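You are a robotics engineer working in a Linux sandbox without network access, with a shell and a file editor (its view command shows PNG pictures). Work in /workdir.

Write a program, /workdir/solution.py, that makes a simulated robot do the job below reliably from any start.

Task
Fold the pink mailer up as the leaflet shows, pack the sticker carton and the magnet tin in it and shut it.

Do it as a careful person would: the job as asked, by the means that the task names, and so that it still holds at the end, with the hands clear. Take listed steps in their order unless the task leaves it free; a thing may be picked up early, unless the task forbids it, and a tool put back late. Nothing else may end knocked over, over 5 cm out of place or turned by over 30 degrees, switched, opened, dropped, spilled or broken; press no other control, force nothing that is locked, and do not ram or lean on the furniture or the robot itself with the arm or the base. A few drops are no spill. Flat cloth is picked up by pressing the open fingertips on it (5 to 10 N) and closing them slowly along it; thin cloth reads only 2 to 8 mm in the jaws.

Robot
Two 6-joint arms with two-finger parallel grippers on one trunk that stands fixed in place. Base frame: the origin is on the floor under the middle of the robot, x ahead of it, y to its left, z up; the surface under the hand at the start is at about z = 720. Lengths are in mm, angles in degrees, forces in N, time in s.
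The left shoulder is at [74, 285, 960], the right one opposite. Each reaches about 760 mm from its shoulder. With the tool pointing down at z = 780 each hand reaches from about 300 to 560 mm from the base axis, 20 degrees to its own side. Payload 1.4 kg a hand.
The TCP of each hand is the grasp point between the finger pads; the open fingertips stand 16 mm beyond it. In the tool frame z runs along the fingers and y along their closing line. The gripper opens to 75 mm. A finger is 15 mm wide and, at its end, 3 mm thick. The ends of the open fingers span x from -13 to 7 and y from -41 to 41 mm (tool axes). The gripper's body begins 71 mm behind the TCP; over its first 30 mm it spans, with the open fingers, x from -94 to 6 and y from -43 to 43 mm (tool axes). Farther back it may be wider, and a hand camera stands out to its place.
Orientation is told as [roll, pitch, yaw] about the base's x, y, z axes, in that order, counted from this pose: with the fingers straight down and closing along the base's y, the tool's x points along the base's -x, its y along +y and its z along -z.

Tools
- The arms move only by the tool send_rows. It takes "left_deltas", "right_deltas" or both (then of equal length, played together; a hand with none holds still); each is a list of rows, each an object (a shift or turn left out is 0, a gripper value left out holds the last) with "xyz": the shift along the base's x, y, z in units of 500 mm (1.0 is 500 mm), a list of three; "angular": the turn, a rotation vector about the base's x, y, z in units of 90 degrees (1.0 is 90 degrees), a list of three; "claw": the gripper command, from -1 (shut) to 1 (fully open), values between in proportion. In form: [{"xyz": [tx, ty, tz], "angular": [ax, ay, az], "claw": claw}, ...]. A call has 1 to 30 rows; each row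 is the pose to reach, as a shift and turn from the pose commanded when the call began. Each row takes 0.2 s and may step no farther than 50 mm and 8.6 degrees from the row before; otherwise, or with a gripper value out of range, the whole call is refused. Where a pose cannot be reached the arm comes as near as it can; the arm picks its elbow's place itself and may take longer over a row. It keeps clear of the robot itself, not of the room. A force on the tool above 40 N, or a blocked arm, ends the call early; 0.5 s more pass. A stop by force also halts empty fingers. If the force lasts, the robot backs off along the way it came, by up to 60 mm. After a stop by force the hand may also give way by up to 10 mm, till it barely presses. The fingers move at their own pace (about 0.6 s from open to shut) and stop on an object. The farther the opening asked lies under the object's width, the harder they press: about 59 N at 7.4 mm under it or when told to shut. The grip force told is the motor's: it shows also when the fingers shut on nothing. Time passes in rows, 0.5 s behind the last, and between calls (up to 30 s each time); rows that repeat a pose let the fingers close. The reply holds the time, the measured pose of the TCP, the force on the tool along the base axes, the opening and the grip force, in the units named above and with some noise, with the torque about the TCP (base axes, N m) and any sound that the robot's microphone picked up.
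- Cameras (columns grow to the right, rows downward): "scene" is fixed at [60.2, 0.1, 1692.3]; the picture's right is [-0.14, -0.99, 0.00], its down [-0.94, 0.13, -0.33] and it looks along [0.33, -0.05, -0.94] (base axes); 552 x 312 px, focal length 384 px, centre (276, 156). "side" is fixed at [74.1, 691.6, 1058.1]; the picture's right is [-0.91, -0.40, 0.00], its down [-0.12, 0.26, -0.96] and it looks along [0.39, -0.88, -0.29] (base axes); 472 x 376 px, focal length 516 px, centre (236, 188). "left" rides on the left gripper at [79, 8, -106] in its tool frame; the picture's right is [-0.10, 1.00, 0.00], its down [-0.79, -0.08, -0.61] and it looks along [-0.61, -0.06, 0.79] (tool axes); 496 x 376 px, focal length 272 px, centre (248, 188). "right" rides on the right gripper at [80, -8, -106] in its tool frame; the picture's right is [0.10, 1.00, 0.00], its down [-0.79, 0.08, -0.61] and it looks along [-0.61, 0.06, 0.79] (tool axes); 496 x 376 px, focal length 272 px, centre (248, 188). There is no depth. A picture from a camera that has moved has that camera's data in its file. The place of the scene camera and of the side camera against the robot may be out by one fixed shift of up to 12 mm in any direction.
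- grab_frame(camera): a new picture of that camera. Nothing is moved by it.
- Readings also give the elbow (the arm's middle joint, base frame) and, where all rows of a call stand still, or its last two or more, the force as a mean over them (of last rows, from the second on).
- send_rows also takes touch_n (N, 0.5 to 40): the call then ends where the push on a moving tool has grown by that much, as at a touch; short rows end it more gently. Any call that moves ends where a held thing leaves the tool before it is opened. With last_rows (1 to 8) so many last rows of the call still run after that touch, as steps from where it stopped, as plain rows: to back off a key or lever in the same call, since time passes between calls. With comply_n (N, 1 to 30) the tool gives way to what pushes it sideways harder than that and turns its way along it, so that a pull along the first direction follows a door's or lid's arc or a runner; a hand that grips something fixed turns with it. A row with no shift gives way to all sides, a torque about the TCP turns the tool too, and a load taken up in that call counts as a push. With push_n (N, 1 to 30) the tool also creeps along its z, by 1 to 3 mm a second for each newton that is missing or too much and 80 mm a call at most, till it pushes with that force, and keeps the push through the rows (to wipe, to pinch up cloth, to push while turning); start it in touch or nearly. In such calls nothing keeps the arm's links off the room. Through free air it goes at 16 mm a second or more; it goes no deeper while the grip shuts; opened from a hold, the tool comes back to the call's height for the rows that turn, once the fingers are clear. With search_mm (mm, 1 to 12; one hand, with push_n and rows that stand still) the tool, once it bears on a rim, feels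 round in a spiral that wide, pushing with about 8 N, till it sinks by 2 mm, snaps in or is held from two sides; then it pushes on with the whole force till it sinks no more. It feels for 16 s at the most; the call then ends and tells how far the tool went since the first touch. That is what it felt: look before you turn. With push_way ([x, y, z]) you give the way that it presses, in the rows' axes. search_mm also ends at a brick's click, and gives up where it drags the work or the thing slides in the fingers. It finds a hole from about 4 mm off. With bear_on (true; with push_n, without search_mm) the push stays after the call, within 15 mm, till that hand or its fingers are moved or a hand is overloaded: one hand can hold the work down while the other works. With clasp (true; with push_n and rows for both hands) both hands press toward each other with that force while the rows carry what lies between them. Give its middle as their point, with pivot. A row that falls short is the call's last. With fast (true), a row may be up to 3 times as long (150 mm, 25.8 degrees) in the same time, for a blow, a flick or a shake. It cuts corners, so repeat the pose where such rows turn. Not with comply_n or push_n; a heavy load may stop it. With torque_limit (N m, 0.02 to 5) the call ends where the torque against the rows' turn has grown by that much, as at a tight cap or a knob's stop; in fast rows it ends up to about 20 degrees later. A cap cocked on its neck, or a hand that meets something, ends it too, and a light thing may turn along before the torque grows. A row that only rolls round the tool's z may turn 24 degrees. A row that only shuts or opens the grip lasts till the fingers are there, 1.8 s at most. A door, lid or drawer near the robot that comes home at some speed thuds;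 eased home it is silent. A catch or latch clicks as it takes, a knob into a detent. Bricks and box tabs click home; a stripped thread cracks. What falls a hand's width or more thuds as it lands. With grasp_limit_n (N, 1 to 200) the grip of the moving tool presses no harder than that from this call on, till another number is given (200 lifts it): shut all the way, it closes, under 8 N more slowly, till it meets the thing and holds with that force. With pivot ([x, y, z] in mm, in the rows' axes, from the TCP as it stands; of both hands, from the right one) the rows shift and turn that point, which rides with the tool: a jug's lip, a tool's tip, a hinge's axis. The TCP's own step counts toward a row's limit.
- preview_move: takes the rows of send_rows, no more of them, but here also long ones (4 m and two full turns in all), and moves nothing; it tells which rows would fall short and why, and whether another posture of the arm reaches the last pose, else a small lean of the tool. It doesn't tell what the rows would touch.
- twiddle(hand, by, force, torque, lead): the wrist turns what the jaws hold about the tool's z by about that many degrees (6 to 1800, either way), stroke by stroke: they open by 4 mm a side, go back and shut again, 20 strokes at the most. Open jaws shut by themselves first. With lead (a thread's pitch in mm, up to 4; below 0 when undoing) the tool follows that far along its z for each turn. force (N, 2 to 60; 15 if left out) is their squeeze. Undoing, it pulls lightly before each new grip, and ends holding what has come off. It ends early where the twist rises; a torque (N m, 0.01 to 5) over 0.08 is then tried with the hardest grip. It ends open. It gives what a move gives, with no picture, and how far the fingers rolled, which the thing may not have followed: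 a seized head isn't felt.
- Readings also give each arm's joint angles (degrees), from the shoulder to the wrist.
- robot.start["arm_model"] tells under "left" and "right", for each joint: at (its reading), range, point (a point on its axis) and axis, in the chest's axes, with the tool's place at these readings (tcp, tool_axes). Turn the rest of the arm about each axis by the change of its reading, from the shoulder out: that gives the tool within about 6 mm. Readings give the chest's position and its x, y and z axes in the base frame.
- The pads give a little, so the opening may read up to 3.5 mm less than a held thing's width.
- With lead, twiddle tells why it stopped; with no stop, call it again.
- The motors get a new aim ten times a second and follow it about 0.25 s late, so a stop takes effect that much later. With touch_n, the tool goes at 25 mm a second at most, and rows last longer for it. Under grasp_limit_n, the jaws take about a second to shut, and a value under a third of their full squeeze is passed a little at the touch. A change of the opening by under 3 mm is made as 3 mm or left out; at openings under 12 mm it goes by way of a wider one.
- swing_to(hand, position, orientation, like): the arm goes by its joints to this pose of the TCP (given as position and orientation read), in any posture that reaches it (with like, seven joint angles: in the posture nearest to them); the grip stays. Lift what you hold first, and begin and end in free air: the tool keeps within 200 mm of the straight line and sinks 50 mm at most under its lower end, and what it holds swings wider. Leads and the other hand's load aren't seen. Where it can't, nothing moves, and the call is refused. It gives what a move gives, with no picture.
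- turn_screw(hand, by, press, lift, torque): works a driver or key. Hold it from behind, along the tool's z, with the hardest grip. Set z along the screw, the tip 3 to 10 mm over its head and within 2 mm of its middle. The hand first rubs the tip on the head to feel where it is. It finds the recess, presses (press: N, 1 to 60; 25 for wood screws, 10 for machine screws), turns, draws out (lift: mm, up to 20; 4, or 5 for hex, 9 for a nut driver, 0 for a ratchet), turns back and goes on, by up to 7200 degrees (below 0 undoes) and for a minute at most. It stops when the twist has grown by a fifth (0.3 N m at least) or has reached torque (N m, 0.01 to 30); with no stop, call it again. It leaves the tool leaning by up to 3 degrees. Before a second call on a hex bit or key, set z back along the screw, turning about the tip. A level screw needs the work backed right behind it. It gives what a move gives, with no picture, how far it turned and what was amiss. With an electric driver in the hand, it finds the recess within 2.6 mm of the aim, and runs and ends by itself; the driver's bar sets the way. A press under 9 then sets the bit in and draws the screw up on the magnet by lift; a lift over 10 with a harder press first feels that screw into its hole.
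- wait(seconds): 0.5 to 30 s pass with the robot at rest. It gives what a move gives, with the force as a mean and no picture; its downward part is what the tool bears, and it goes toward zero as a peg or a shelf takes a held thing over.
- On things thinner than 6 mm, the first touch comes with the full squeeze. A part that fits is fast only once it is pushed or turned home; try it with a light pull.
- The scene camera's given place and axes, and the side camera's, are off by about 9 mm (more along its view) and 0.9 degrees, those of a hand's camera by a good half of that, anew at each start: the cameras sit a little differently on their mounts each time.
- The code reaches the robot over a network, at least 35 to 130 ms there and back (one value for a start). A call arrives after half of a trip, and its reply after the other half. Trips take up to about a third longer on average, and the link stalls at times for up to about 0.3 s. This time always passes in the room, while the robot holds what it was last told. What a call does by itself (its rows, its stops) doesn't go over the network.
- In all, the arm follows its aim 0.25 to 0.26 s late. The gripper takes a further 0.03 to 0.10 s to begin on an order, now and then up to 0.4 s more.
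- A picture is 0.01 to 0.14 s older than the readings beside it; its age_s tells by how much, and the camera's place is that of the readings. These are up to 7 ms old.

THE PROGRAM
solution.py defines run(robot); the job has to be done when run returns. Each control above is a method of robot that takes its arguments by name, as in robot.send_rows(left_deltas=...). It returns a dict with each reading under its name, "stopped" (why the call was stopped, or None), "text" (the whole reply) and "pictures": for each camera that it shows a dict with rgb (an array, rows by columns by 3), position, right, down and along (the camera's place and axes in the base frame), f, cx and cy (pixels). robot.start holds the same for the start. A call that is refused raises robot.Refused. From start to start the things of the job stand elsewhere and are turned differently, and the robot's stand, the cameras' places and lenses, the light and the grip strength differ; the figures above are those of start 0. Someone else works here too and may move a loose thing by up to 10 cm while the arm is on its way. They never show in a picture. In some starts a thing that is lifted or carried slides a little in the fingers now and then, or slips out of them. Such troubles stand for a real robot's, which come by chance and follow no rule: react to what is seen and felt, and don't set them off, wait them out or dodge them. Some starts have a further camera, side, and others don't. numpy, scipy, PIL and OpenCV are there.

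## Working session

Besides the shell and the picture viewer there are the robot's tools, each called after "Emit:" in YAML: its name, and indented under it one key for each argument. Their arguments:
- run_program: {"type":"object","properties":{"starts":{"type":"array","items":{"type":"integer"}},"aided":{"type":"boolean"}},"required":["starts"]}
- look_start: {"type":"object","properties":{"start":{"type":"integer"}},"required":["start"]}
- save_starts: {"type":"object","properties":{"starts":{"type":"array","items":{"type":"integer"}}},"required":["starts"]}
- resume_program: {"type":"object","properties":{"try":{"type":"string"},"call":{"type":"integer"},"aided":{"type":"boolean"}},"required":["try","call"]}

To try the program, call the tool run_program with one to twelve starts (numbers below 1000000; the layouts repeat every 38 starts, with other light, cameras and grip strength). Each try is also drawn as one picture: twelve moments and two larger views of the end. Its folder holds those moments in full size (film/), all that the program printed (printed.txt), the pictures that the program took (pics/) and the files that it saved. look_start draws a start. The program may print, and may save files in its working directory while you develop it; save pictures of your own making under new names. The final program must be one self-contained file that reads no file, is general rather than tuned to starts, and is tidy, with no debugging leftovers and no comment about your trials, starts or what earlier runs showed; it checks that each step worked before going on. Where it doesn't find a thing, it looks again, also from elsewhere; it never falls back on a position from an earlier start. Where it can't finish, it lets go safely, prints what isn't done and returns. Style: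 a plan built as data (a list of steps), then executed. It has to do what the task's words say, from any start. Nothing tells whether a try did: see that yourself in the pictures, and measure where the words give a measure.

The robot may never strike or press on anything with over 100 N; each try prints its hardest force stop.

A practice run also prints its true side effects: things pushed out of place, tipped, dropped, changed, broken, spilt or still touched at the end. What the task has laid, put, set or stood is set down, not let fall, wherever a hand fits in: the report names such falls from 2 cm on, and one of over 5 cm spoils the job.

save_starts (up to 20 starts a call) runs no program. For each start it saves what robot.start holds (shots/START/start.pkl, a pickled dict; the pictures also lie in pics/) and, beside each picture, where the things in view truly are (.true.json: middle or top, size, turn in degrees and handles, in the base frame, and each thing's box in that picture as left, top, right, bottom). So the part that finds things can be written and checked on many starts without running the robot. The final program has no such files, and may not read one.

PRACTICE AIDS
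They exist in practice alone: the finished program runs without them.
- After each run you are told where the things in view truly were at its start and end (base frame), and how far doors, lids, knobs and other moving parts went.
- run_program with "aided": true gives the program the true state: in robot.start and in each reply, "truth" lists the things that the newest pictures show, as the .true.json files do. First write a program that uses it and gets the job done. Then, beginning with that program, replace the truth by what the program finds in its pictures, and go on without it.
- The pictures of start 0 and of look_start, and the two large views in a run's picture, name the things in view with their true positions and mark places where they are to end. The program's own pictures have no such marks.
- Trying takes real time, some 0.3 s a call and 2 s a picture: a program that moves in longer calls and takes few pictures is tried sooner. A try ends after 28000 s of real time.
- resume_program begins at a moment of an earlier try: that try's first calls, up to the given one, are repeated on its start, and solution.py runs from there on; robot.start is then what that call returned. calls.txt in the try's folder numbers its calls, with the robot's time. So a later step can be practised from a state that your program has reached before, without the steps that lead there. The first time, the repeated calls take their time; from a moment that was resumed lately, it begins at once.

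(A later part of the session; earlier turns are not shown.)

```bash
cd /workdir; cat dev/harness.py dev/dry.py dev/b.sh dev/build.sh dev/off.py dev/e11.py dev/e18.py dev/mont.py
```

```text
# ================================================================ DEV HARNESS
import pickle, os, time, traceback
np.set_printoptions(suppress=True, linewidth=200, precision=1)
class Spy:
    def __init__(s, robot, n=0):
        s._r=robot; s.start=robot.start; s.n=n; s.log=[]; s.Refused=robot.Refused; s.truth=None; s.last=robot.start; s.verbose=False
    def __getattr__(s,name):
        f=getattr(s._r,name)
        def call(**k):
            r=f(**k); s.n+=1
            if 'truth' in r: s.truth=r['truth']
            if 'time_s' in r: s.last=r
            s.log.append((s.n,name,k,r))
            if r.get('stopped'): print('   [%d] stopped: %s'%(s.n,r['stopped']))
            if 'time_s' in r:
                extra=[l for l in r['text'].split('\n') if not l.startswith(('time_s','left_','right_','chest','left joints','right joints','stopped','stops so far'))]
                if any(extra): print('   [%d]'%s.n,extra)
            return r
        return call
def truth_angles(spy):
    T={t['name'].replace('pink mailer','').strip():t for t in (spy.truth or [])}
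    sh=lambda n:''.join(w[0] for w in n.split())
    m=T.get('')
    return (f"box {m['centre']} yaw {m['yaw']} tilt {m['tilt']} " if m else '')+' '.join(f"{sh(n)}={t['now']:.0f}" for n,t in sorted(T.items()) if 'now' in t)
def _reg():
    import sys,types
    m=types.ModuleType('<run_path>'); m.__dict__.update(globals()); sys.modules['<run_path>']=m
def checkpoint(spy,state,tag):
    _reg()
    rig=state.rig if hasattr(state,'rig') else state['rig']
    r=rig.robot; rig.robot=None
    pickle.dump((spy.n,state),open(f'ck_{spy.n:04d}.pkl','wb')); rig.robot=r
    print(f'== checkpoint {spy.n} {tag} t={spy.last["time_s"]}')
def restore(robot,path):
    _reg()
    n,state=pickle.load(open('/workdir/runs/'+path,'rb')); spy=Spy(robot,n)
    (state.rig if hasattr(state,'rig') else state['rig']).robot=spy
    return spy,state
def st(rig,box,h,tag=''):
    a=rig.arms[h]; I=inverse(box)
    print(f'[{rig.robot.n}]',tag,h,'tip',apply(I,a.tip),'aim',apply(I,apply(a.aim,TIP)),'F',I[:3,:3]@a.force,'w',a.width)
def snap(rig,tag='',cams=('scene',)):
    for c in cams: rig.robot.grab_frame(camera=c)
    print(f'[{rig.robot.n}]',tag,truth_angles(rig.robot))
def tr(spy):
    T={t['name'].replace('pink mailer','').strip():t for t in (spy.truth or [])}
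    sh=lambda n:''.join(w[0] for w in n.split())
    return {sh(n):t['now'] for n,t in T.items() if 'now' in t}
KLOG=[]
_take=Rig.take
_send=Rig.send
def _send2(self,rows,options):
    r=_send(self,rows,options); rep=self.robot.last
    for h,a in self.arms.items(): KLOG.append((h,a.command.copy(),a.reading.copy(),np.array(rep[h+'_ft_force']),np.array(rep[h+'_torque']),np.array(rep[h+'_joint angles']),h in rows))
    job=getattr(self.robot,'__dict__',{}).get('trace')
    if job:
        I=inverse(job.mailer.place); f=lambda v:'('+','.join('%.0f'%x for x in v)+')'; g=lambda v:'(%.0f,%.0f,%.1f)'%tuple(v)
        print('  %d'%self.robot.n,*['%s%s w%.0f F%s'%(h[0],g(apply(I,self.arms[h].tip)),self.arms[h].width,f(I[:3,:3]@self.arms[h].push())) for h in rows],'|',changes(self.robot))
    return r
_SEEN={}
def changes(spy):
    T={t['name']:t for t in (spy.truth or [])}; now=dict(tr(spy)); out=[]
    m=T.get('pink mailer')
    if m: now.update(x=m['centre'][0],y=m['centre'][1],yaw=m['yaw'],tilt=m['tilt'])
        if abs(v-_SEEN.get(k,0))>=1.5: out.append('%s=%.0f'%(k,v)); _SEEN[k]=v
    return ' '.join(out)
Rig.send=_send2
def spring(a):
    qc=arm_joints(a.side,a.command); q=arm_joints(a.side,a.reading)
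    tip=apply(arm_links(a.side,q)[-1],TIP)
    J=np.array([apply(arm_links(a.side,q+.01*s)[-1],TIP)-tip for s in np.eye(6)])/np.radians(.01)
    tau=np.radians(qc-q)*JOINT_STIFFNESS; W=1/np.array([4,5,4,1,.7,.5])
    return np.linalg.lstsq(J*W[:,None],tau*W,rcond=None)[0]
def report(job,fit=None,tag=''):
    m=job.mailer; sh=lambda n:''.join(w[0] for w in n.split()) if ' ' in n else n
    print(f'[{job.rig.robot.n}]',tag,'seen',m.place[:2,3],round(yaw_of(m.place),1),' '.join(f'{sh(n)}={a:.0f}' for n,a in m.angles.items() if a),'' if fit is None else f'share {fit.share():.2f} n {fit.found.sum()}')
    print('     true',' '.join(w for w in truth_angles(job.rig.robot).split() if not w.endswith(('=0','=-0'))))
def overlay(fit,name):
    ims=[]
    for p,c,mk in zip(fit.pictures,fit.cameras,fit.marks):
        im=cv2.resize((p.rgb*(0.6+0.4*p.free[...,None]))[:,:,::-1].astype(np.uint8),None,fx=2,fy=2,interpolation=cv2.INTER_CUBIC)
        for o in fit.mailer.outlines(): cv2.polylines(im,[np.clip(2*p.project(o,c)+.5,-5e3,5e3).astype(np.int32)],True,(255,80,0),1)
        for px in mk[2]: cv2.circle(im,tuple((2*px+.5).astype(int).tolist()),1,(0,255,0),-1)
        u,v=np.clip(2*p.project(apply(fit.mailer.place,(0,20,40)),c),(300,300),np.array(im.shape[1::-1])-300).astype(int)
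        ims.append(im[v-300:v+300,u-300:u+300])
    cv2.imwrite(name+'.png',np.hstack(ims))
def nz(spy): return ' '.join(w for w in truth_angles(spy).split() if not w.endswith(('=0','=-0')))
"""kinematic dry run of solution.py (resumed experiments): catches crashes, reach and row limits"""
import sys,types,pickle,io,contextlib,os,traceback
os.makedirs('/tmp/dry',exist_ok=True); os.chdir('/tmp/dry')
m=types.ModuleType('<run_path>'); sys.modules['<run_path>']=m; exec(compile(open('/workdir/solution.py').read(),'solution.py','exec'),m.__dict__); g=m.__dict__
import numpy as np; R=g['Rotation']
class Refused(Exception): pass
class Mock:
    Refused=Refused
    def __init__(s): s.start=pickle.load(open('/workdir/shots/19/start.pkl','rb')); s.job=None; s.t=0; s.low=99
    def reply(s):
        r={'time_s':s.t,'stopped':None,'text':''}
        for h in g['HANDS']:
            T=s.P[h]; r[h+'_position']=T[:3,3]; r[h+'_orientation']=R.from_matrix(T[:3,:3]@g['TOOL_DOWN'].T).as_euler('xyz',degrees=True)
            r[h+'_width']=s.W[h]; r[h+'_ft_force']=[0,0,0]; r[h+'_torque']=[0,0,0]; r[h+'_grip_force']=0; r[h+'_joint angles']=[0]*7
        return r
    def send_rows(s,**k):
        for h in g['HANDS']:
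            T0=last=s.P[h]
            for row in k.get(h+'_deltas',[]):
                T=g['frame'](R.from_rotvec(np.array(row['angular'])*90,degrees=True).as_matrix()@T0[:3,:3],T0[:3,3]+500*np.array(row['xyz']))
                d,a=g['apart'](last,T)
                if d>50 or a>8.6: raise Refused(f'step {d:.0f} {a:.1f}')
                last=T; s.W[h]=(row['claw']+1)*37.5
            s.P[h]=last
            a=s.job.arms[h]; B=a.balls(a.as_true(last),s.W[h])
            if g['beam_gap'](B)<0: print('!! beam',h,round(g['beam_gap'](B)),[f.name+':'+str(f.lineno) for f in traceback.extract_stack() if 'solution' in f.filename][1:4],file=sys.stderr)
        A=[a.balls(a.as_true(s.P[h]),s.W[h]) for h,a in s.job.arms.items()]
        if g['gap'](*A)<3: print('!! hands close %.0f'%g['gap'](*A),'call',s.job.rig.robot.n,file=sys.stderr)
        s.t+=.2*len(k.get('left_deltas') or k.get('right_deltas'))+.5
        return s.reply()
    def grab_frame(s,camera): return {'pictures':{camera:s.start['pictures'].get(camera,s.start['pictures']['scene'])}}
    def wait(s,seconds): return s.reply()
mock=Mock(); _r=g['restore']
def restore(robot,path):
    spy,job=_r(robot,path); mock.job=job; mock.P={h:a.command.copy() for h,a in job.arms.items()}; mock.W={h:a.width for h,a in job.arms.items()}; return spy,job
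g['restore']=restore
def track(self,cameras=("scene","left","right"),*a,**k):
    for h in g['HANDS']:
        if h in cameras: self.watch(h)
g['Job'].track=track; g['overlay']=lambda *a:None; g['checkpoint']=lambda *a:None
out=io.StringIO()
try:
    with contextlib.redirect_stdout(out): g['run'](mock)
    print('dry ok t=%.0f'%mock.t,[l for l in out.getvalue().split('\n') if 'tight' in l])
except Exception: print(out.getvalue()[-300:]); print(traceback.format_exc()[-900:])
#!/bin/bash
cd /workdir && dev/build.sh dev/$1.py && python3 dev/dry.py
#!/bin/bash
# build.sh [experiment file]: dev build ; no argument: final build
cd /workdir
if [ -n "$1" ]; then cat src/*.py dev/harness.py dev/x.py $1 > solution.py; else cat src/*.py > solution.py; fi
python3 -c "import ast;ast.parse(open('solution.py').read())"
import glob,sys,types,pickle
src=''.join(open(f).read() for f in sorted(glob.glob('/workdir/src/*.py')))
m=types.ModuleType('<run_path>'); exec(src,m.__dict__); sys.modules['<run_path>']=m; globals().update({k:v for k,v in m.__dict__.items() if not k.startswith('__')})
np.set_printoptions(suppress=True,linewidth=200,precision=1)
def load(p): return pickle.load(open('/workdir/runs/'+p,'rb'))[1]
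def hand_pts(w,start=20):
    P=[]
    for z in np.arange(16-start,-61,-6.):
        x0,x1,t=[np.interp(-z,-FINGER[:,0],FINGER[:,k]) for k in (1,2,3)]
        for x in np.linspace(x0,x1,max(2,int((x1-x0)/10))):
            for s in (-1,1): P+=[(x,s*(w/2+t),z,0),(x,s*w/2,z,0)]
    for z in (-62,-71):
        for x in np.linspace(-94,6,9): P+=[(x,s*y,z,0) for s in(-1,1) for y in (0,20,43)]
    return np.vstack([P,HAND_BALLS])
def fine_card(mailer,skip=()):
    g=np.array([(x,y,CARD/2) for x in np.arange(-216,217,5.) for y in np.arange(-114,280,5.)]); p=panel_at(g[:,:2]).astype(int)-1
    g=np.vstack([g,RIM_POINT+CARD/2*UP]); p=np.concatenate([p,RIM_PANEL]); k=(p>=0)&~np.isin(p,[NAMES.index(n) for n in skip])
    return placed(np.array(list(mailer.frames().values())),p[k],g[k]),p[k]
from scipy.spatial import cKDTree
class Card:
    def __init__(s,mailer,skip=()): pts,s.p=fine_card(mailer,skip); s.t=cKDTree(pts)
    def gap(s,pose,w,start=20):
        h=hand_pts(w,start); P=apply(pose,h[:,:3]); d,i=s.t.query(P); d=d-h[:,3]-1.3; k=d.argmin(); tb=(P[:,2]-h[:,3]).min()-TABLE_Z
        return (d[k],NAMES[s.p[i[k]]]) if d[k]<tb else (tb,'table')
def box_tool(place,s,tip,lean,pitch,roll=0):
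    t=np.tan(np.radians([lean,pitch])); r=np.radians(roll)
    return place@tool_at(np.array(tip)*(s,1,1),(-s*t[0],t[1],-1),np.array([s*np.sin(r),-np.cos(r),0]))
def lean_pose(arm,tip):
    best=None
    out=unit([tip[0]-60,tip[1]-300*arm.side,0])
    for o in range(0,36,5):
        T=tool_at(tip,-UP+np.tan(np.radians(o))*out+np.array([0,-.2*arm.side,0]),np.array([-1,.5*arm.side,0]))
        sc=min(arm.margin(T),18)-o*.05
        if best is None or sc>best[0]: best=(sc,T)
    return best[1]
def drag(job,goal):
    rig=job.rig; box=job.mailer.place
    mid=between(box,goal,.5); pts={}
    for h,a in rig.arms.items():
        for d in range(190,60,-10):
            p=apply(inverse(mid),mid[:3,3]+(0,d*a.side,0))+(0,15,0)
            if all(panel_at(p[:2]+o)>0 for o in np.array([(0,0),(14,0),(-14,0),(0,14),(0,-14)])): break
        pts[h]=p
    P=lambda h,s: lean_pose(rig.arms[h],apply(between(box,goal,s),pts[h]))
    ends={h:(P(h,0),P(h,1)) for h in HANDS}
    Q=lambda h,s: shifted(between(*ends[h],s),apply(between(box,goal,s),pts[h])-apply(between(*ends[h],s),TIP))
    for h in HANDS: job.go(h,shifted(Q(h,0),(0,0,50)),0)
    rig.move({h:[shifted(Q(h,0),(0,0,14))] for h in HANDS})
    rig.move({h:[a.pressing(Q(h,0),(0,0,-6))] for h,a in rig.arms.items()},step=7)
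    rig.move({h:[a.pressing(Q(h,s),(0,0,-6)) for s in np.linspace(0,1,7)[1:]] for h,a in rig.arms.items()},step=12)
    err={h:(apply(goal,pts[h])-a.tip)*[1,1,0] for h,a in rig.arms.items()}
    rig.move({h:[shifted(a.aim,err[h])] for h,a in rig.arms.items()},step=10)
    rig.move({h:[a.pose,shifted(a.pose,(0,0,50))] for h,a in rig.arms.items()})
    job.mailer=job.mailer.but(place=goal); print('drag',pts,yaw_of(goal))
    report(job,job.track(('scene',)))
def start(robot):
    spy=Spy(robot); job=Job(spy); rig=job.rig
    for h in HANDS: job.go(h,PARKED[h])
    p=rig.look('scene'); g=Fit([p],search_mailer(p,Mailer(on_table(400,-50,0)),330,np.arange(0,360,5),6),radii=(5,3,2)).mailer
    job.mailer=calibrate(rig,g); report(job)
    checkpoint(spy,job,'cal'); return spy,job
def run(robot):
    spy,job=start(robot); rig=job.rig
    for k in range(5):
        e=-yaw_of(job.mailer.place)
        if abs(e)<3: break
        drag(job,on_table(420,-20,-e+np.clip(e*1.15,-50,50)))
    fit=job.track(); report(job,fit); overlay(fit,'o1'); box=job.mailer.place
    checkpoint(spy,job,'yaw0')
    r=rig.arms['right']; I=inverse(box); R=box[:3,:3]
    def F(a,z,t,w,X=-35):
        c=np.array([0,-np.cos(np.radians(t)),np.sin(np.radians(t))]); p=np.array([0,-np.sin(np.radians(t)),-np.cos(np.radians(t))])
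        return box@tool_at(np.array([X,-56.5+a,z])+c*w/2,p,np.array([-1.,0,0]))
    def s(tag=''):
        T=I@r.pose; y=T[:3,1]*np.sign(T[1,1]); m=apply(T,TIP)
        print(tag,'A',(m+y*r.width/2)[1:],'B',(m-y*r.width/2)[1:],'w',r.width,'g',spy.last['right_grip_force'],'F',(I[:3,:3]@spring(r))[1:],'fw',tr(spy).get('fw'),truth_angles(spy)[:32])
    job.go('left',PARKED['left'])
    job.go('right',F(11,50,-2,75),75); rig.move({'right':[F(11,12,-2,75)]}); rig.settle({'right':F(11,12,-2,75)}); spy.grab_frame(camera='scene')
    rig.move({'right':[F(11,-3,-2,75),r.pressing(F(11,0,-2,75),(0,0,-12))]},step=6); s('down')
    rig.move({'right':[(r.pressing(F(11,0,-2,70),(0,0,-12)),0)]},hold=4,grasp_limit_n=10); s('shut')
    w=r.width
    for t in (-2,4,8,12,16,24,32,40):
        rig.move({'right':[(r.pressing(F(9,0,t,w),(0,0,-22)),0)]},step=6,swing=4); s(t)
    spy.grab_frame(camera='side');spy.grab_frame(camera='scene')
    rig.move({'right':[(r.pressing(F(9,0,40,w),(0,0,-8)),75)]},hold=2); s('open')
    rig.move({'right':[(F(9,40,40,w),75)]},hold=2,grasp_limit_n=200); s('up')
def run(robot):
    spy,job=restore(robot,'025_start19/ck_0071.pkl'); rig=job.rig; snap(rig); spy.trace=job
    L,R=Hand(job,'left',-1),Hand(job,'right',-1)
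    raise_front(job,L,R); look(job,'front')
    raise_back(job,R,L); look(job,'back')
import sys,cv2,numpy as np,glob
# usage: mont.py out cols scale files...
out,cols,sc=sys.argv[1],int(sys.argv[2]),float(sys.argv[3])
ims=[]
for f in sys.argv[4:]:
    im=cv2.imread(f); im=cv2.resize(im,None,fx=sc,fy=sc,interpolation=cv2.INTER_CUBIC if sc>1 else cv2.INTER_AREA)
    cv2.putText(im,f.split('/')[-1][:-4],(4,14),0,0.5,(0,255,255),1); ims.append(im)
H=max(i.shape[0] for i in ims);W=max(i.shape[1] for i in ims)
ims=[cv2.copyMakeBorder(i,0,H-i.shape[0],0,W-i.shape[1],0) for i in ims]
while len(ims)%cols: ims.append(np.zeros_like(ims[0]))
cv2.imwrite(out,np.vstack([np.hstack(ims[k:k+cols]) for k in range(0,len(ims),cols)]))
```

Emit:
resume_program:
  try: "043_start19"
  call: 117
  aided: true

```text
start 19: the program ran to its end; ended at 382 s after 129 calls; force stops 0; side effects: none; picture: runs/044_start19/film.png
truly, at the start (base frame, mm): pink mailer middle [436.0, -38.0, 721.0], turned -84.0 degrees; sticker carton middle [576.0, 327.0, 728.0], turned -65.0 degrees; pink mailer inside top [440.0, -37.0, 723.0], turned -84.0 degrees; magnet tin middle [585.0, -243.0, 728.0], turned -157.0 degrees; pink mailer left front ear middle [339.0, 67.0, 721.0], turned to -0.0 degrees (shut 90.0, open 0.0); pink mailer left inner wall middle [415.0, 149.0, 721.0], turned to 0.0 degrees (shut 90.0, open 0.0); pink mailer left wall top middle [418.0, 117.0, 721.0], turned to 0.0 degrees (shut 90.0, open 0.0); pink mailer left outer wall middle [422.0, 85.0, 721.0], turned to -0.0 degrees (shut 90.0, open 0.0); pink mailer front wall middle [351.0, -47.0, 721.0], turned to -0.0 degrees (shut 90.0, open 0.0); pink mailer left back ear middle [507.0, 86.0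, 721.0], turned to 0.0 degrees (shut 90.0, open 0.0); pink mailer back wall middle [521.0, -28.0, 721.0], turned to -0.0 degrees (shut 90.0, open 0.0); pink mailer left lid wing middle [594.0, 85.0, 721.0], turned to 0.0 degrees (shut 90.0, open 0.0); pink mailer right front ear middle [365.0, -161.0, 721.0], turned to 0.0 degrees (shut 90.0, open 0.0); pink mailer right outer wall middle [450.0, -160.0, 721.0], turned to -0.0 degrees (shut 90.0, open 0.0); pink mailer right inner wall middle [457.0, -225.0, 721.0], turned to 0.0 degrees (shut 90.0, open 0.0); pink mailer lid middle [605.0, -19.0, 721.0], turned to 0.0 degrees (shut 90.0, open 0.0)
truly, at the end (base frame, mm): pink mailer middle [426.0, 2.0, 721.0], turned -87.0 degrees; sticker carton middle [576.0, 327.0, 728.0], turned -65.0 degrees; pink mailer inside top [430.0, 2.0, 723.0], turned -87.0 degrees; magnet tin middle [585.0, -243.0, 728.0], turned -157.0 degrees; pink mailer right front ear middle [395.0, -90.0, 752.0], turned to 90.1 degrees (shut 90.0, open 0.0); pink mailer left front ear middle [387.0, 91.0, 752.0], turned to 88.7 degrees (shut 90.0, open 0.0); pink mailer right back ear middle [474.0, -90.0, 757.0], turned to 81.3 degrees (shut 90.0, open 0.0); pink mailer left back ear middle [466.0, 98.0, 757.0], turned to 80.7 degrees (shut 90.0, open 0.0); pink mailer left lid wing middle [544.0, 111.0, 810.0], turned to 0.1 degrees (shut 90.0, open 0.0); pink mailer right outer wall middle [432.0, -121.0, 722.0], turned to 0.0 degrees (shut 90.0, open 0.0); pink mailer front wall middle [366.0, -1.0, 751.0], turned to 83.7 degrees (shut 90.0, open 0.0); pink mailer right lid wing middle [554.0, -96.0, 810.0], turned to 0.0 degrees (shut 90.0, open 0.0); pink mailer right wall top middle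 [433.0, -154.0, 722.0], turned to 0.9 degrees (shut 90.0, open 0.0); pink mailer left outer wall middle [420.0, 125.0, 722.0], turned to 0.2 degrees (shut 90.0, open 0.0); pink mailer left wall top middle [419.0, 158.0, 722.0], turned to 0.1 degrees (shut 90.0, open 0.0); pink mailer left inner wall middle [417.0, 190.0, 722.0], turned to -0.0 degrees (shut 90.0, open 0.0)
truly, parts that move: pink mailer left front ear turns from 90 (shut) to 0 (open) degrees: -0 at the start, -78.9 to 172 on the way, 88.7 at the end; pink mailer left inner wall turns from 90 (shut) to 0 (open) degrees: 0 at the start, 0 to 0 on the way, -0 at the end; pink mailer left wall top turns from 90 (shut) to 0 (open) degrees: 0 at the start, 0 to 0.1 on the way, 0.1 at the end; pink mailer left outer wall turns from 90 (shut) to 0 (open) degrees: -0 at the start, -0.1 to 0.2 on the way, 0.2 at the end; pink mailer front wall turns from 90 (shut) to 0 (open) degrees: -0 at the start, -0 to 161.7 on the way, 83.7 at the end; pink mailer left back ear turns from 90 (shut) to 0 (open) degrees: 0 at the start, -36.4 to 154.6 on the way, 80.7 at the end; pink mailer back wall turns from 90 (shut) to 0 (open) degrees: -0 at the start, -0 to 149.3 on the way, 67.9 at the end; pink mailer left lid wing turns from 90 (shut) to 0 (open) degrees: 0 at the start, 0 to 0.1 on the way, 0.1 at the end
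,60,44.5) w0 F(0,-3,2) | bw=82 l=1
  153 l(-27,49,44.2) w0 F(0,-3,-0) | bw=96
  154 l(-25,44,39.0) w0 F(0,-5,-2) | bw=102 l=-4 tf=16
  155 l(-26,42,32.1) w0 F(0,-8,-3) | bw=106 l=-8
  156 l(-26,39,33.8) w0 F(0,-11,-4) | bw=109 l=-12
  157 l(-26,31,33.8) w0 F(0,-13,-6) | bw=119 l=-25 tf=9
  158 l(-26,23,26.4) w0 F(0,-11,-9) | bw=135 l=-46
  159 l(-26,21,22.2) w0 F(1,-11,-14) | bw=140 l=-52 lbe=-11 rbe=-11
  160 l(-26,19,19.4) w0 F(0,-13,-18) | bw=145 l=-58 lbe=-21 rbe=-21
  161 l(-26,17,15.8) w0 F(0,-13,-22) | bw=149 l=-63 lbe=-36 rbe=-36
  162 l(-23,79,39.0) w0 F(-0,0,0) | bw=87 l=-31 lbe=-19 tf=13 rbe=-19
  163 l(-24,255,26.2) w0 F(-0,1,0) | bw=80
  164 r(-27,-41,81.0) w0 F(0,-1,2) | 
[173] back seen [425.6 -17.9] -3.6 front=91 back=78 lid=-29 tuck=12 lt=1 lfe=-43 lbe=-18 lw=1 rfe=-42 share 0.83 n 887
     true box [427.0, -18.0, 721.0] yaw -4.0 tilt 0 bw=80 fw=91 lbe=-19 lfe=-43 l=-31 rfe=-43 tf=13
== checkpoint 173 back t=258.4
[190] turned seen [420.9  -2. ] -89.7 front=89 back=77 lid=-30 tuck=12 lo=-0 lt=-0 lfe=-43 lbe=-18 lw=1 ro=0 rt=0 rfe=-44 rbe=-19 share 0.86 n 903
     true box [421.0, -2.0, 721.0] yaw -91.0 tilt 0 fw=90 lbe=-19 lfe=-43 rbe=-19 rfe=-43 row=1
== checkpoint 190 turned t=281.0
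  196 r(118,102,15.8) w0 F(-1,0,-1) | fw=90 bw=78 x=421 y=-2 yaw=-91
  200 r(57,43,15.4) w0 F(-1,2,-1) | rbe=156 fw=82 bw=74 rfe=-28
  201 r(140,48,15.8) w0 F(0,-0,0) | rbe=81 rfe=-34
  203 r(119,-119,13.4) w0 F(-0,0,-1) | 
  207 r(58,-39,11.9) w0 F(-2,-2,-0) | rfe=171 x=426 y=2 yaw=-87
  208 r(141,-47,11.4) w0 F(1,-0,1) | rfe=90
  209 r(188,-59,57.4) w0 F(2,-0,2) | 
  210 l(-45,-36,60.7) w30 F(-0,-0,1) | 
[219] ears seen [425.7   3. ] -86.7 front=81 back=73 lid=-30 tuck=12 lo=-0 lt=-0 lfe=-43 lbe=-18 lw=0 rt=1 rfe=90 rbe=81 share 0.87 n 916
     true box [426.0, 2.0, 721.0] yaw -87.0 tilt 0 fw=82 lbe=-19 lfe=-43 rbe=81 rfe=90 rwt=1
== checkpoint 219 ears t=331.6
  227 l(-116,103,17.1) w0 F(0,0,-0) | 
  229 l(-51,42,16.3) w0 F(-1,2,0) | lbe=155 bw=68
  230 l(-140,50,14.8) w0 F(-0,-0,0) | lbe=81
  232 l(-118,-121,14.2) w0 F(1,0,-2) | 
  234 l(-56,-47,11.3) w0 F(-0,-1,0) | lfe=172 fw=84
  235 l(-139,-49,10.0) w0 F(-2,-0,2) | lfe=89
  236 l(-188,-61,56.4) w0 F(-1,0,1) | 
  237 r(45,-37,61.8) w30 F(0,-0,2) | 
[246] ears seen [425.4   2.8] -86.9 front=84 back=69 lid=-31 tuck=11 lo=-0 lt=1 lfe=88 lbe=81 lw=-1 rt=0 rfe=90 rbe=81 share 0.86 n 872
     true box [426.0, 2.0, 721.0] yaw -87.0 tilt 0 fw=84 lbe=81 lfe=89 rbe=81 rfe=90 rwt=1
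== checkpoint 246 ears t=381.1
```

```bash
cd /workdir; head -c 3800 runs/044_start19/printed.txt; ls runs/044_start19 runs/044_start19/pics | tr '\n' ' '
```

```text
[118]  box [427.0, -15.0, 722.0] yaw -4.0 tilt 0 bw=0 fw=95 lbe=0 lfe=-43 liw=0 llw=0 low=-0 lwt=0 l=-0 rfe=-43 rlw=0 tf=0
  120 l(-24,243,10.7) w75 F(-0,0,-1) | lfe=-43 fw=95 rfe=-43 x=427 y=-15 yaw=-4
  122 l(-26,245,-5.4) w75 F(-0,-0,-26) | 
  123 l(-26,246,-5.3) w72 F(-0,-0,-26) | y=-13
  124 l(-26,242,-1.0) w71 F(0,0,-24) | tf=9
  125 l(-26,240,3.5) w71 F(0,0,-25) | tf=19
  126 l(-26,237,8.6) w69 F(0,0,-25) | tf=31
  127 l(-26,235,11.9) w66 F(1,0,-25) | tf=40
  128 l(-25,241,18.2) w75 F(0,-0,-8) | tf=16 y=-18
  129 l(-27,247,70.0) w75 F(0,-0,1) | 
  131 r(-27,-17,15.0) w0 F(0,0,-0) | 
  133 r(-26,-18,-1.7) w0 F(-0,6,-26) | fw=91
  135 l(-25,293,12.0) w0 F(-0,-0,-0) | 
  137 l(-27,266,-0.9) w0 F(0,-1,-0) | 
  138 l(-26,255,41.6) w0 F(0,-2,1) | tf=25 bw=5 l=6
  139 l(-26,236,81.3) w0 F(0,-3,1) | tf=30 bw=11 l=12
  140 l(-25,202,115.0) w0 F(0,-2,1) | tf=24 l=14 bw=26
  141 l(-24,161,138.5) w0 F(-0,-2,1) | tf=21 bw=43
  142 l(-25,118,152.7) w0 F(-0,-1,1) | tf=18 l=12 bw=60
  143 l(-25,78,163.7) w0 F(-0,-1,1) | bw=75
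  144 l(-25,39,164.8) w0 F(0,-2,-0) | l=10 bw=89
  145 l(-24,165,19.4) w0 F(-0,-0,-0) | l=1 bw=38
  146 l(-22,106,15.9) w0 F(-0,-1,-1) | bw=52
  147 l(-26,97,22.1) w0 F(-0,0,1) | bw=56
  148 l(-26,90,29.5) w0 F(0,0,1) | bw=60
  149 l(-27,81,36.3) w0 F(0,0,1) | bw=64 l=3
  150 l(-27,72,39.8) w0 F(0,-0,1) | bw=68
  151 l(-27,68,40.3) w0 F(0,-2,0) | bw=72
  152 l(-28,60,44.5) w0 F(0,-3,2) | bw=82 l=1
  153 l(-27,49,44.2) w0 F(0,-3,-0) | bw=96
  154 l(-25,44,39.0) w0 F(0,-5,-2) | bw=102 l=-4 tf=16
  155 l(-26,42,32.1) w0 F(0,-8,-3) | bw=106 l=-8
  156 l(-26,39,33.8) w0 F(0,-11,-4) | bw=109 l=-12
  157 l(-26,31,33.8) w0 F(0,-13,-6) | bw=119 l=-25 tf=9
  158 l(-26,23,26.4) w0 F(0,-11,-9) | bw=135 l=-46
  159 l(-26,21,22.2) w0 F(1,-11,-14) | bw=140 l=-52 lbe=-11 rbe=-11
  160 l(-26,19,19.4) w0 F(0,-13,-18) | bw=145 l=-58 lbe=-21 rbe=-21
  161 l(-26,17,15.8) w0 F(0,-13,-22) | bw=149 l=-63 lbe=-36 rbe=-36
  162 l(-23,79,39.0) w0 F(-0,0,0) | bw=87 l=-31 lbe=-19 tf=13 rbe=-19
  163 l(-24,255,26.2) w0 F(-0,1,0) | bw=80
  164 r(-27,-41,81.0) w0 F(0,-1,2) | 
[173] back seen [425.6 -17.9] -3.6 front=91 back=78 lid=-29 tuck=12 lt=1 lfe=-43 lbe=-18 lw=1 rfe=-42 share 0.83 n 887
     true box [427.0, -18.0, 721.0] yaw -4.0 tilt 0 bw=80 fw=91 lbe=-19 lfe=-43 l=-31 rfe=-43 tf=13
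== checkpoint 173 back t=258.4
[190] turned seen [420.9  -2. ] -89.7 front=89 back=77 lid=-30 tuck=12 lo=-0 lt=-0 lfe=-43 lbe=-18 lw=1 ro=0 rt=0 rfe=-44 rbe=-19 share 0.86 n 903
     true box [421.0, -2.0, 721.0] yaw -91.0 tilt 0 fw=90 lbe=-19 lfe=-43 rbe=-19 rfe=-43 row=1
== checkpoint 190 turned t=281.0
  196 r(118,102,15.8) w0 F(-1,0,-1) | fw=90 bw=78 x=421 y=-2 yaw=-91
  200 r(57,43,15.4) w0 F(-1,2,-1) | rbe=156 fw=82 bw=74 rfe=-28
  201 r(140,48,15.8) w0 F(0,-0,0) | rbe=81 rfe=-34
  203 r(119,-119,13.4) w0 F(-0,0,-1) | 
  207 r(58,-39,11.9) w0 F(-2,-2,-0) | rfe=171 x=426 y=2 yaw=-87
  208 r(141,-47,11.4) w0 F(1,-0,1) | rfe=90
  209 r(188,-59,57.4) w0 F(2,-0,2) | 
  210 l(-45,-36,60.7) w30 F(-0,-0,1) | 
[219] ears seen [425.7   3. ] -86.7 front=81 back=73 lid=-30 tuck=12 lo=-0 lt=-0 lfe=-43 lbe=-18 lw=0 rt=1 rfe=90 rbe=81 share 0.87 n 916
     true box [426.0, 2.0, 721.0] yaw -87.0 tilt 0 fw=82 lbe=-19 lfe=-43 rbe=81 rfe=90 rwt=1
== checkpoint 219 ears t=331.6
  227 l(-116,103,17.1) w0 F(0,0,-0) | 
  229 l(-51,42,16.3) w0 F(-1,2,0) | lbe=155 bw=68
  230 l(-140,50,14.8) w0 F(-0,-0,0) | lbe=81
  232 l(-118,-121,14.2) w0 F(1,0,-2) | 
  234 l(-56,-47,11.3) w0 F(-0,-1,0) | lfe=172 fw=84
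  235 l(-139,-49,10.0) w0 F(-2,-0,2) | lfe=89
  236 l(-188,-61,56.4) w0 F(-1,0,1) | 
  237 r(45,-37,61.8) w30 F(0,-0,2) | 
[246] ears seen [425.4   2.8] -86.9 front=84 back=69 lid=-31 tuck=11 lo=-0 lt=1 lfe=88 lbe=81 lw=-1 rt=0 rfe=90 rbe=81 share 0.86 n 872
     true box [426.0, 2runs/044_start19: calls.txt ck_0173.pkl ck_0190.pkl ck_0219.pkl ck_0246.pkl film film.png pics printed.txt solution.py  runs/044_start19/pics: 145_right.json 145_right.png 146_scene.json 146_scene.png 199_scene.json 199_scene.png 202_right.json 202_right.png 203_left.json 203_left.png 204_scene.json 204_scene.png 205_scene.json 205_scene.png 206_left.json 206_left.png 207_right.json 207_right.png 217_scene.json 217_scene.png 220_right.json 220_right.png 221_left.json 221_left.png 222_scene.json 222_scene.png 223_scene.json 223_scene.png 224_left.json 224_left.png 225_right.json 225_right.png 248_scene.json 248_scene.png 251_right.json 251_right.png 252_left.json 252_left.png 253_scene.json 253_scene.png 254_scene.json 254_scene.png 255_left.json 255_left.png 256_right.json 256_right.png 277_scene.json 277_scene.png 280_right.json 280_right.png 281_left.json 281_left.png 282_scene.json 282_scene.png 283_scene.json 283_scene.png 284_left.json 284_left.png 285_right.json 285_right.png 
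```

View /workdir/runs/044_start19/film.png

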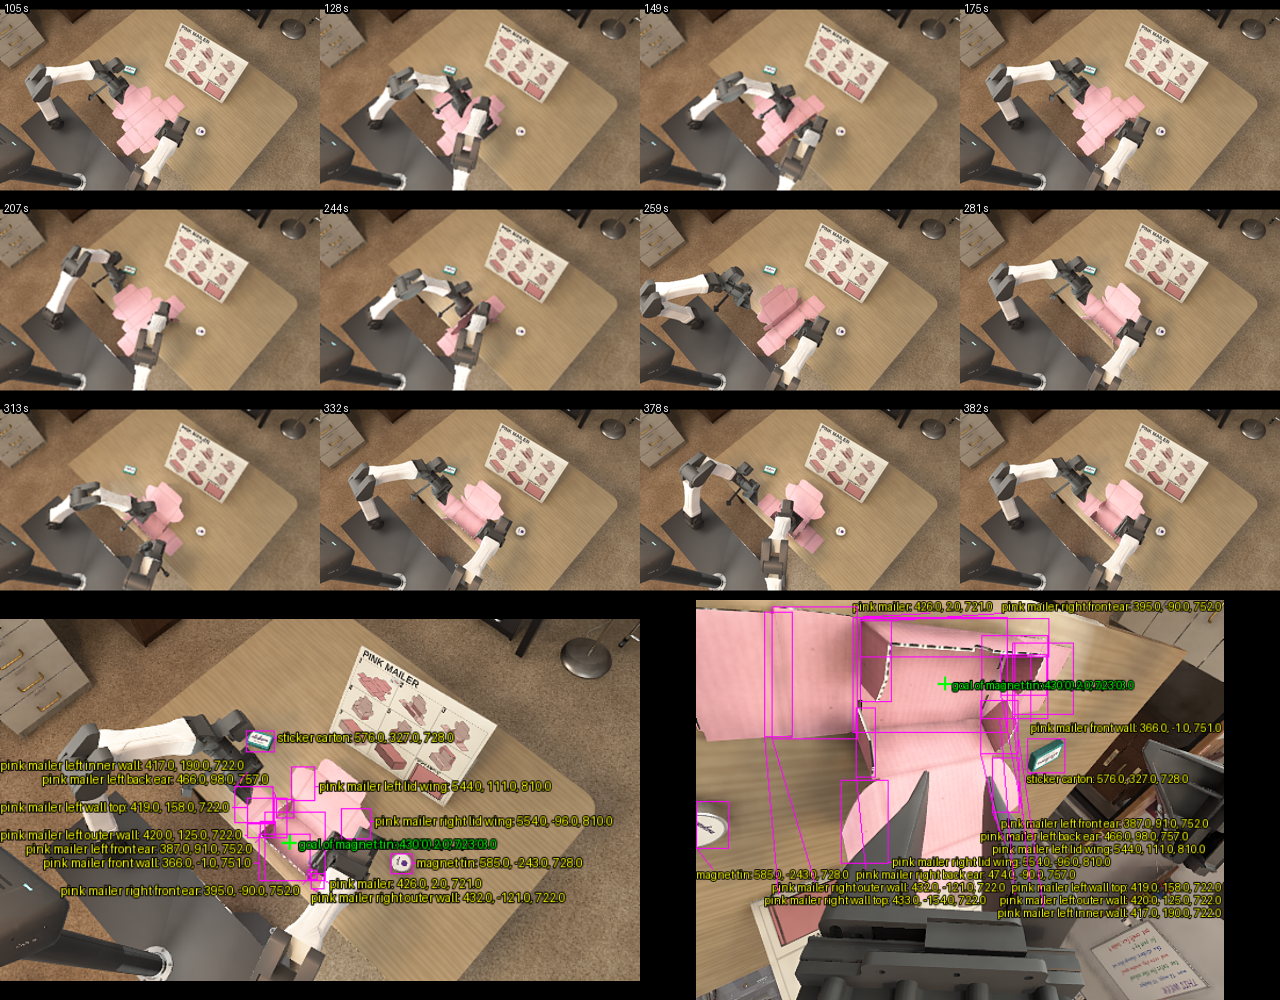

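```bash
cd /workdir; cat dev/e16.py dev/e17.py; sed -n 40,90p dev/x_old.py
```

```text
def run(robot):
    spy,job=restore(robot,'031_start19/ck_0224.pkl'); rig=job.rig; job.mailer=job.mailer.but({'right front ear':90}); h='right'
    job.go('right',PARKED['right']); job.go('left',PARKED['left']); snap(rig)
    hold_floor(job,'left'); spy.trace=job; P=job.mailer.place
    press(job,h,box_tool(P,1,(228,0,0),8,0),5)
    o=(8,0,0)
    keys(job,h,[((219.5,0,0),o,0,(-3,0,-5)),((219.5,0,0),o,0,(-6,0,-5))],7)
    keys(job,h,[((219.5,0,0),o,0,(-5,0,0))],7)
    for a in (5,10,18,28): keys(job,h,[((156,0,0)+pol(a,63.5),o,0,pol(a,-4.5)+pol(a+90,.7))],7)
    spy.grab_frame(camera='side'); snap(rig); checkpoint(spy,job,'lifted')
def run(robot):
    spy,job=restore(robot,'033_start19/ck_0270.pkl'); rig=job.rig; h='right'; snap(rig); P=job.mailer.place; true_state(job); spy.trace=job
    nudge(job,h,'back'); nudge(job,h,'front')
    k=cupkey((125,110),52,74); job.go(h,box_tool(P,1,k[0],*k[1]),74)
    def play(ks):
      for k in ks:
        print('   ->',np.round(k[0]),round(k[1][0]),round(k[2]),end=''); keys(job,h,[k],10); print('      grip',spy.last['right_grip_force'])
    play([cupkey((100,90),52,74),cup3(78,85,40,22,(-1,0,-1),3),cup3(84,110,40,20,(0,0,-1.5)),cup3(87,130,40,20,(0,0,-2),0,1),cup3(88,145,40,20,(0,0,-2),0,2)])
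    checkpoint(spy,job,'half'); spy.grab_frame(camera='right'); spy.grab_frame(camera='scene')
    play([cup3(89,160,40,20,(0,0,-2),0,3),cup3(90,170,40,20,(0,0,-2),0,3),cupkey((87,18),-12,6,(0,0,-2))])
    checkpoint(spy,job,'squeezed')
    keys(job,h,[cupkey((75,22),0,30)]*2); keys(job,h,[cupkey((75,90),0,30)],20)
    spy.trace=None; job.watch(h); snap(rig,'',('right','scene')); checkpoint(spy,job,'rolled')
def ear(job,hand,which,tops=(165,)):
    m=job.mailer; sg=1 if which=='back' else -1; z=36
    y0=56.5+z/np.tan(np.radians(m.angles[which])); a0=m.angles[f'{hand} {which} ear']
    def K(th,r=34,f=0):
        ori=(35,0,0) if sg<0 else [np.interp(th,(45,90,125),v) for v in ((50,42,42),(30,28,33),(0,50,60))]
        c,s=np.cos(np.radians(th)),np.sin(np.radians(th))
        return ((89.9+r*c,sg*(y0-r*s),z),ori,0,(-f*s,-sg*f*c,0))
    k=K(a0-50,40); T=box_tool(m.place,SIDE[hand],k[0],*k[1])
    job.go(hand,shifted(T,-50*T[:3,2]),0); keys(job,hand,[k],15)
    now=a0-50
    for top in tops:
        keys(job,hand,[K(t,f=np.clip(.5+t/90,.3,3)) for t in np.linspace(now,top,int((top-now)/20)+2)[1:]])
        now=0.5*top-45
        keys(job,hand,[K(t) for t in np.linspace(top,now,6)[1:]],15)
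    keys(job,hand,[K(now,80)],15)
def ear(job,hand,which,fine=False):
    m=job.mailer; sg=1 if which=='back' else -1; z=14
    y0=56.5+z/np.tan(np.radians(m.angles[which])); a0=m.angles[f'{hand} {which} ear']
    def K(th,r=38,f=0,off=7):
        ori=(45,10,-20) if sg<0 else [np.interp(th,(0,90,160),v) for v in ((50,50,32),(0,30,40),(0,-25,25))]
        c,s=np.cos(np.radians(th)),np.sin(np.radians(th))
        return ((89.9+r*c+off*s,sg*(y0-r*s+off*c),z),ori,0,(-f*s,-sg*f*c,0))
    k=K(a0,off=32); T=box_tool(m.place,SIDE[hand],k[0],*k[1])
    job.go(hand,shifted(T,-45*T[:3,2]),0); keys(job,hand,[k],15); job.rig.settle({hand:T},2)
    ks=[K(t,f=np.clip(.5+t/100,.3,3)) for t in np.linspace(a0,160,11)]
    for part in ([ks[:2],ks[2:4],ks[4:6],ks[6:8],ks[8:9],ks[9:10],ks[10:]] if fine else [ks]): keys(job,hand,part)
    if fine: job.rig.robot.grab_frame(camera='side')
    keys(job,hand,[K(t) for t in (140,120,100,80,60)]+[K(55,off=35)],15)
    job.mailer=m.but({f'{hand} {which} ear':85})
def pol(a,r): return np.array([r*np.cos(np.radians(a)),0,r*np.sin(np.radians(a))])
def true_state(job):
    t=tr(job.rig.robot); M={'fw':'front','bw':'back','l':'lid','tf':'tuck'}
    for s in ('left','right'): M.update({s[0]+k:s+' '+v for k,v in dict(fe='front ear',be='back ear',ow='outer',wt='top',iw='inner',lw='wing').items()})
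    job.mailer=job.mailer.but({M[k]:v for k,v in t.items() if k in M})
def cupkey(A,lean,w,f=(0,0,0),y=0,pitch=0):
    "A = (X,z) of the inner finger's tip"
    c=np.array([np.cos(np.radians(lean)),-np.sin(np.radians(lean))])*w/2
    return ((A[0]+c[0],y,A[1]+c[1]),(lean,pitch,0),w,f)
def strip_pt(t1,t23,r):
    return (np.array([93.1,0,1.3])+pol(t1,59.2)+pol(t1+t23/2,6.9)+pol(t1+t23,r)+pol(t1+t23-90,1.3))[[0,2]]
def cup2(t1,t23,r,zB,f=(0,0,0),dB=0):
    A=strip_pt(t1,t23,r); B=np.array([94.5+zB/np.tan(np.radians(t1))+dB,zB]); d=B-A
    return cupkey(A,np.degrees(np.arctan2(-d[1],d[0])),np.linalg.norm(d),f)
def nudge(job,hand,which,f=2.5):
    P=job.mailer.place; s=SIDE[hand]
    if which=='front': ks=[((50,-105,75),(30,10,0),0),((50,-100,45),(30,10,0),0),((50,-70,45),(30,10,0),0,(0,f,0))]
    else: ks=[((125,105,40),(62,0,0),0),((85,100,25),(62,0,0),0),((85,63,25),(62,0,0),0,(0,-f-1,0))]
    job.go(hand,box_tool(P,s,ks[0][0],*ks[0][1]),0); keys(job,hand,ks[1:],9); keys(job,hand,ks[1::-1],9)
def cup3(t1,t23,r,zB,f=(0,0,0),dB=0,dz=0):
    A=strip_pt(t1,t23,r)-(0,dz); B=np.array([94.5+zB/np.tan(np.radians(t1))+dB,zB]); d=B-A
    return cupkey(A,np.degrees(np.arctan2(-d[1],d[0])),np.linalg.norm(d),f)
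```

```bash
cd /workdir; for r in 033 034 035 036; do echo == $r; ls runs | grep ^$r; cut -c1-150 runs/${r}_start19/printed.txt | grep -v "^\[" | head -32; done | head -120
```

```text
== 033
033_start19
  249 r(209,2,34) w0 F(-5,0,-1) | riw=10 fw=79 rwt=10 lfe=-36 bw=66 row=9 lbe=-5 rbe=82 rfe=90 x=410 yaw=-90
      grip 43.7
  250 r(173,2,50) w0 F(-3,0,-1) | riw=18 rwt=24 row=19
      grip 43.7
  251 r(136,-1,70) w0 F(-2,0,0) | riw=12 rwt=17 row=53
      grip 44.0
  252 r(130,1,65) w60 F(-2,0,-1) | row=71
      grip 0.0
  253 r(103,-0,62) w70 F(-2,0,-1) | row=89 rbe=89
      grip 0.1
  254 r(85,-1,56) w64 F(-4,0,-3) | rwt=28 row=95 riw=20 rbe=104 rfe=125
      grip 0.1
  257 r(76,-1,48) w54 F(-2,0,-4) | rwt=54 row=99 riw=25 rbe=118 rfe=149
      grip 0.0
  258 r(73,-1,49) w39 F(-1,1,-8) | rwt=46 riw=52 rbe=115
      grip 0.5
  261 r(74,-0,54) w24 F(0,1,-12) | rwt=33 riw=69 rfe=146 fw=78
      grip 17.2
  262 r(77,-0,56) w17 F(0,1,-13) | rwt=35 riw=67
      grip 12.6
  263 r(77,-0,57) w15 F(0,1,-13) | rwt=14 riw=90 rbe=114 rfe=145 lfe=-34
      grip 48.2
  266 r(81,1,56) w30 F(-0,1,-13) | rwt=34 riw=68 rbe=110
  267 r(90,-2,85) w30 F(1,0,2) | riw=55 rwt=29 row=70 rfe=90 rbe=82
== checkpoint 270 rolled t=377.3
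== 034
034_start19
   -> [123.   0.  64.] 48 70  273 r(125,2,67) w70 F(-2,0,-1) | rwt=26 riw=50 row=57 fw=78 rbe=82 rfe=90 lfe=-34 bw=65 lbe=-5 x=410 yaw=-90
      grip 0.0
   -> [84.  0. 55.] 49 61  274 r(85,0,56) w61 F(-1,-0,-1) | rwt=30 riw=57 row=74
      grip 0.0
   -> [76.  0. 43.] 32 50  275 r(76,-1,44) w51 F(-0,0,-2) | rwt=35 riw=70 row=85 rbe=100
      grip 0.5
   -> [77.  0. 35.] 19 41   [276] stopped: stopped in row 2 (right hand): the held thing left the tool; the commanded pose is now the measured one
  276 r(73,-1,48) w40 F(0,0,0) | rwt=33 riw=73 row=91 rfe=95 rbe=96 bw=68 y=3
      grip 0.2
   -> [79.  0. 29.] 10 32  277 r(74,1,40) w33 F(-0,0,-6) | riw=98 row=89 rfe=90 rbe=89 y=8
      grip 5.6
   -> [83.  0. 23.] 7 23  278 r(76,1,38) w28 F(0,1,-7) | rwt=26 riw=109
      grip 42.3
   -> [86.  0. 21.] 7 17  279 r(76,1,38) w27 F(1,1,-8) | rwt=24 riw=112
      grip 52.2
   -> [90.  0. 20.] 0 6  280 r(76,0,39) w26 F(2,1,-8) | 
      grip 47.1
   -> [90.  0. 20.] 0 0  281 r(76,1,38) w26 F(1,1,-17) | rwt=26
      grip 47.0
  283 r(76,2,40) w31 F(1,1,-6) | riw=105
   [284] stopped: stopped in row 4 (right hand): the held thing left the tool; the commanded pose is now the measured one
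  284 r(87,-0,84) w30 F(0,0,0) | riw=67 row=63 rbe=82 y=3
== checkpoint 287 rolled t=396.6
== 035
035_start19
Traceback (most recent call last):
  File "solution.py", line 1156, in run
    nudge(job,h,'back'); nudge(job,h,'front')
    ~~~~~^^^^^^^^^^^^^^
  File "solution.py", line 1150, in nudge
    job.go(hand,box_tool(P,s,ks[0][0],*ks[0][1]),0); keys(job,hand,ks[1:],9); keys(job,hand,ks[1::-1],9)
    ~~~~~~^^^^^^^^^^^^^^^^^^^^^^^^^^^^^^^^^^^^^^^^^
  File "solution.py", line 873, in go
    raise Trouble(f"the {hand} hand cannot reach")
<run_path>.Trouble: the right hand cannot reach
== 036
036_start19
  272 r(127,105,41) w0 F(-1,1,-0) | fw=78 rbe=82 lfe=-34 bw=65 rwt=26 row=57 lbe=-5 riw=50 rfe=90 x=410 yaw=-90
  273 r(86,63,22) w0 F(-0,-3,-0) | rbe=87 row=56 bw=90
  274 r(124,105,39) w0 F(1,-1,1) | rbe=82 bw=77
  275 r(52,-106,79) w0 F(-3,1,-4) | l=-5
  276 r(51,-84,44) w0 F(0,4,-0) | riw=66 row=53 rwt=34
  277 r(51,-105,72) w0 F(1,0,1) | riw=50 rwt=26
  278 r(149,1,82) w74 F(-0,-0,-0) | 
   -> [123.   0.  61.] 52 74  279 r(124,2,64) w74 F(-1,-0,-1) | 
      grip 0.2
   -> [83.  0. 50.] 56 68  280 r(84,1,51) w69 F(-2,-0,-1) | rwt=30 riw=57 row=73 rbe=84
      grip 0.0
   -> [76.  0. 38.] 41 55  281 r(78,-1,38) w56 F(-0,-0,-2) | rwt=37 riw=72 row=83 rbe=99 bw=74 rlw=-3
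      grip 0.6
   -> [76.  0. 30.] 27 43  282 r(76,-0,42) w44 F(-2,1,-7) | rwt=19 riw=91 row=90 rbe=110 bw=76
      grip 6.4
   -> [79.  0. 25.] 17 33  283 r(76,-2,44) w36 F(-0,1,-11) | rwt=6 riw=105 row=92 rfe=101 rbe=112 rlw=2
      grip 30.4
== checkpoint 283 half t=403.0
   -> [83.  0. 21.] 5 23  286 r(76,-1,48) w31 F(0,1,-12) | rwt=-10 riw=120 rfe=109 rbe=109 rlw=55
      grip 48.3
   -> [86.  0. 19.] -4 17  287 r(76,-0,50) w30 F(1,1,-13) | rbe=107 rlw=71 y=2
      grip 56.7
   -> [90.  0. 19.] -12 6  288 r(76,-0,50) w30 F(3,2,-13) | rwt=1 riw=114 row=94 rlw=82
      grip 57.1
== checkpoint 288 squeezed t=406.8
  289 r(81,1,48) w34 F(0,1,-10) | rwt=15 riw=103 rfe=107 rbe=97 bw=65 rlw=64
  290 r(92,-18,62) w33 F(1,3,11) | rwt=17 riw=95 row=81 rfe=90 rbe=86 bw=74 rlw=66 x=406 y=-1 yaw=-92
   [291] stopped: stopped in row 6 (left hand): the force on the tool passed its limit at 81 N (the readings are from after the stop); the commanded p
Traceback (most recent call last):
```

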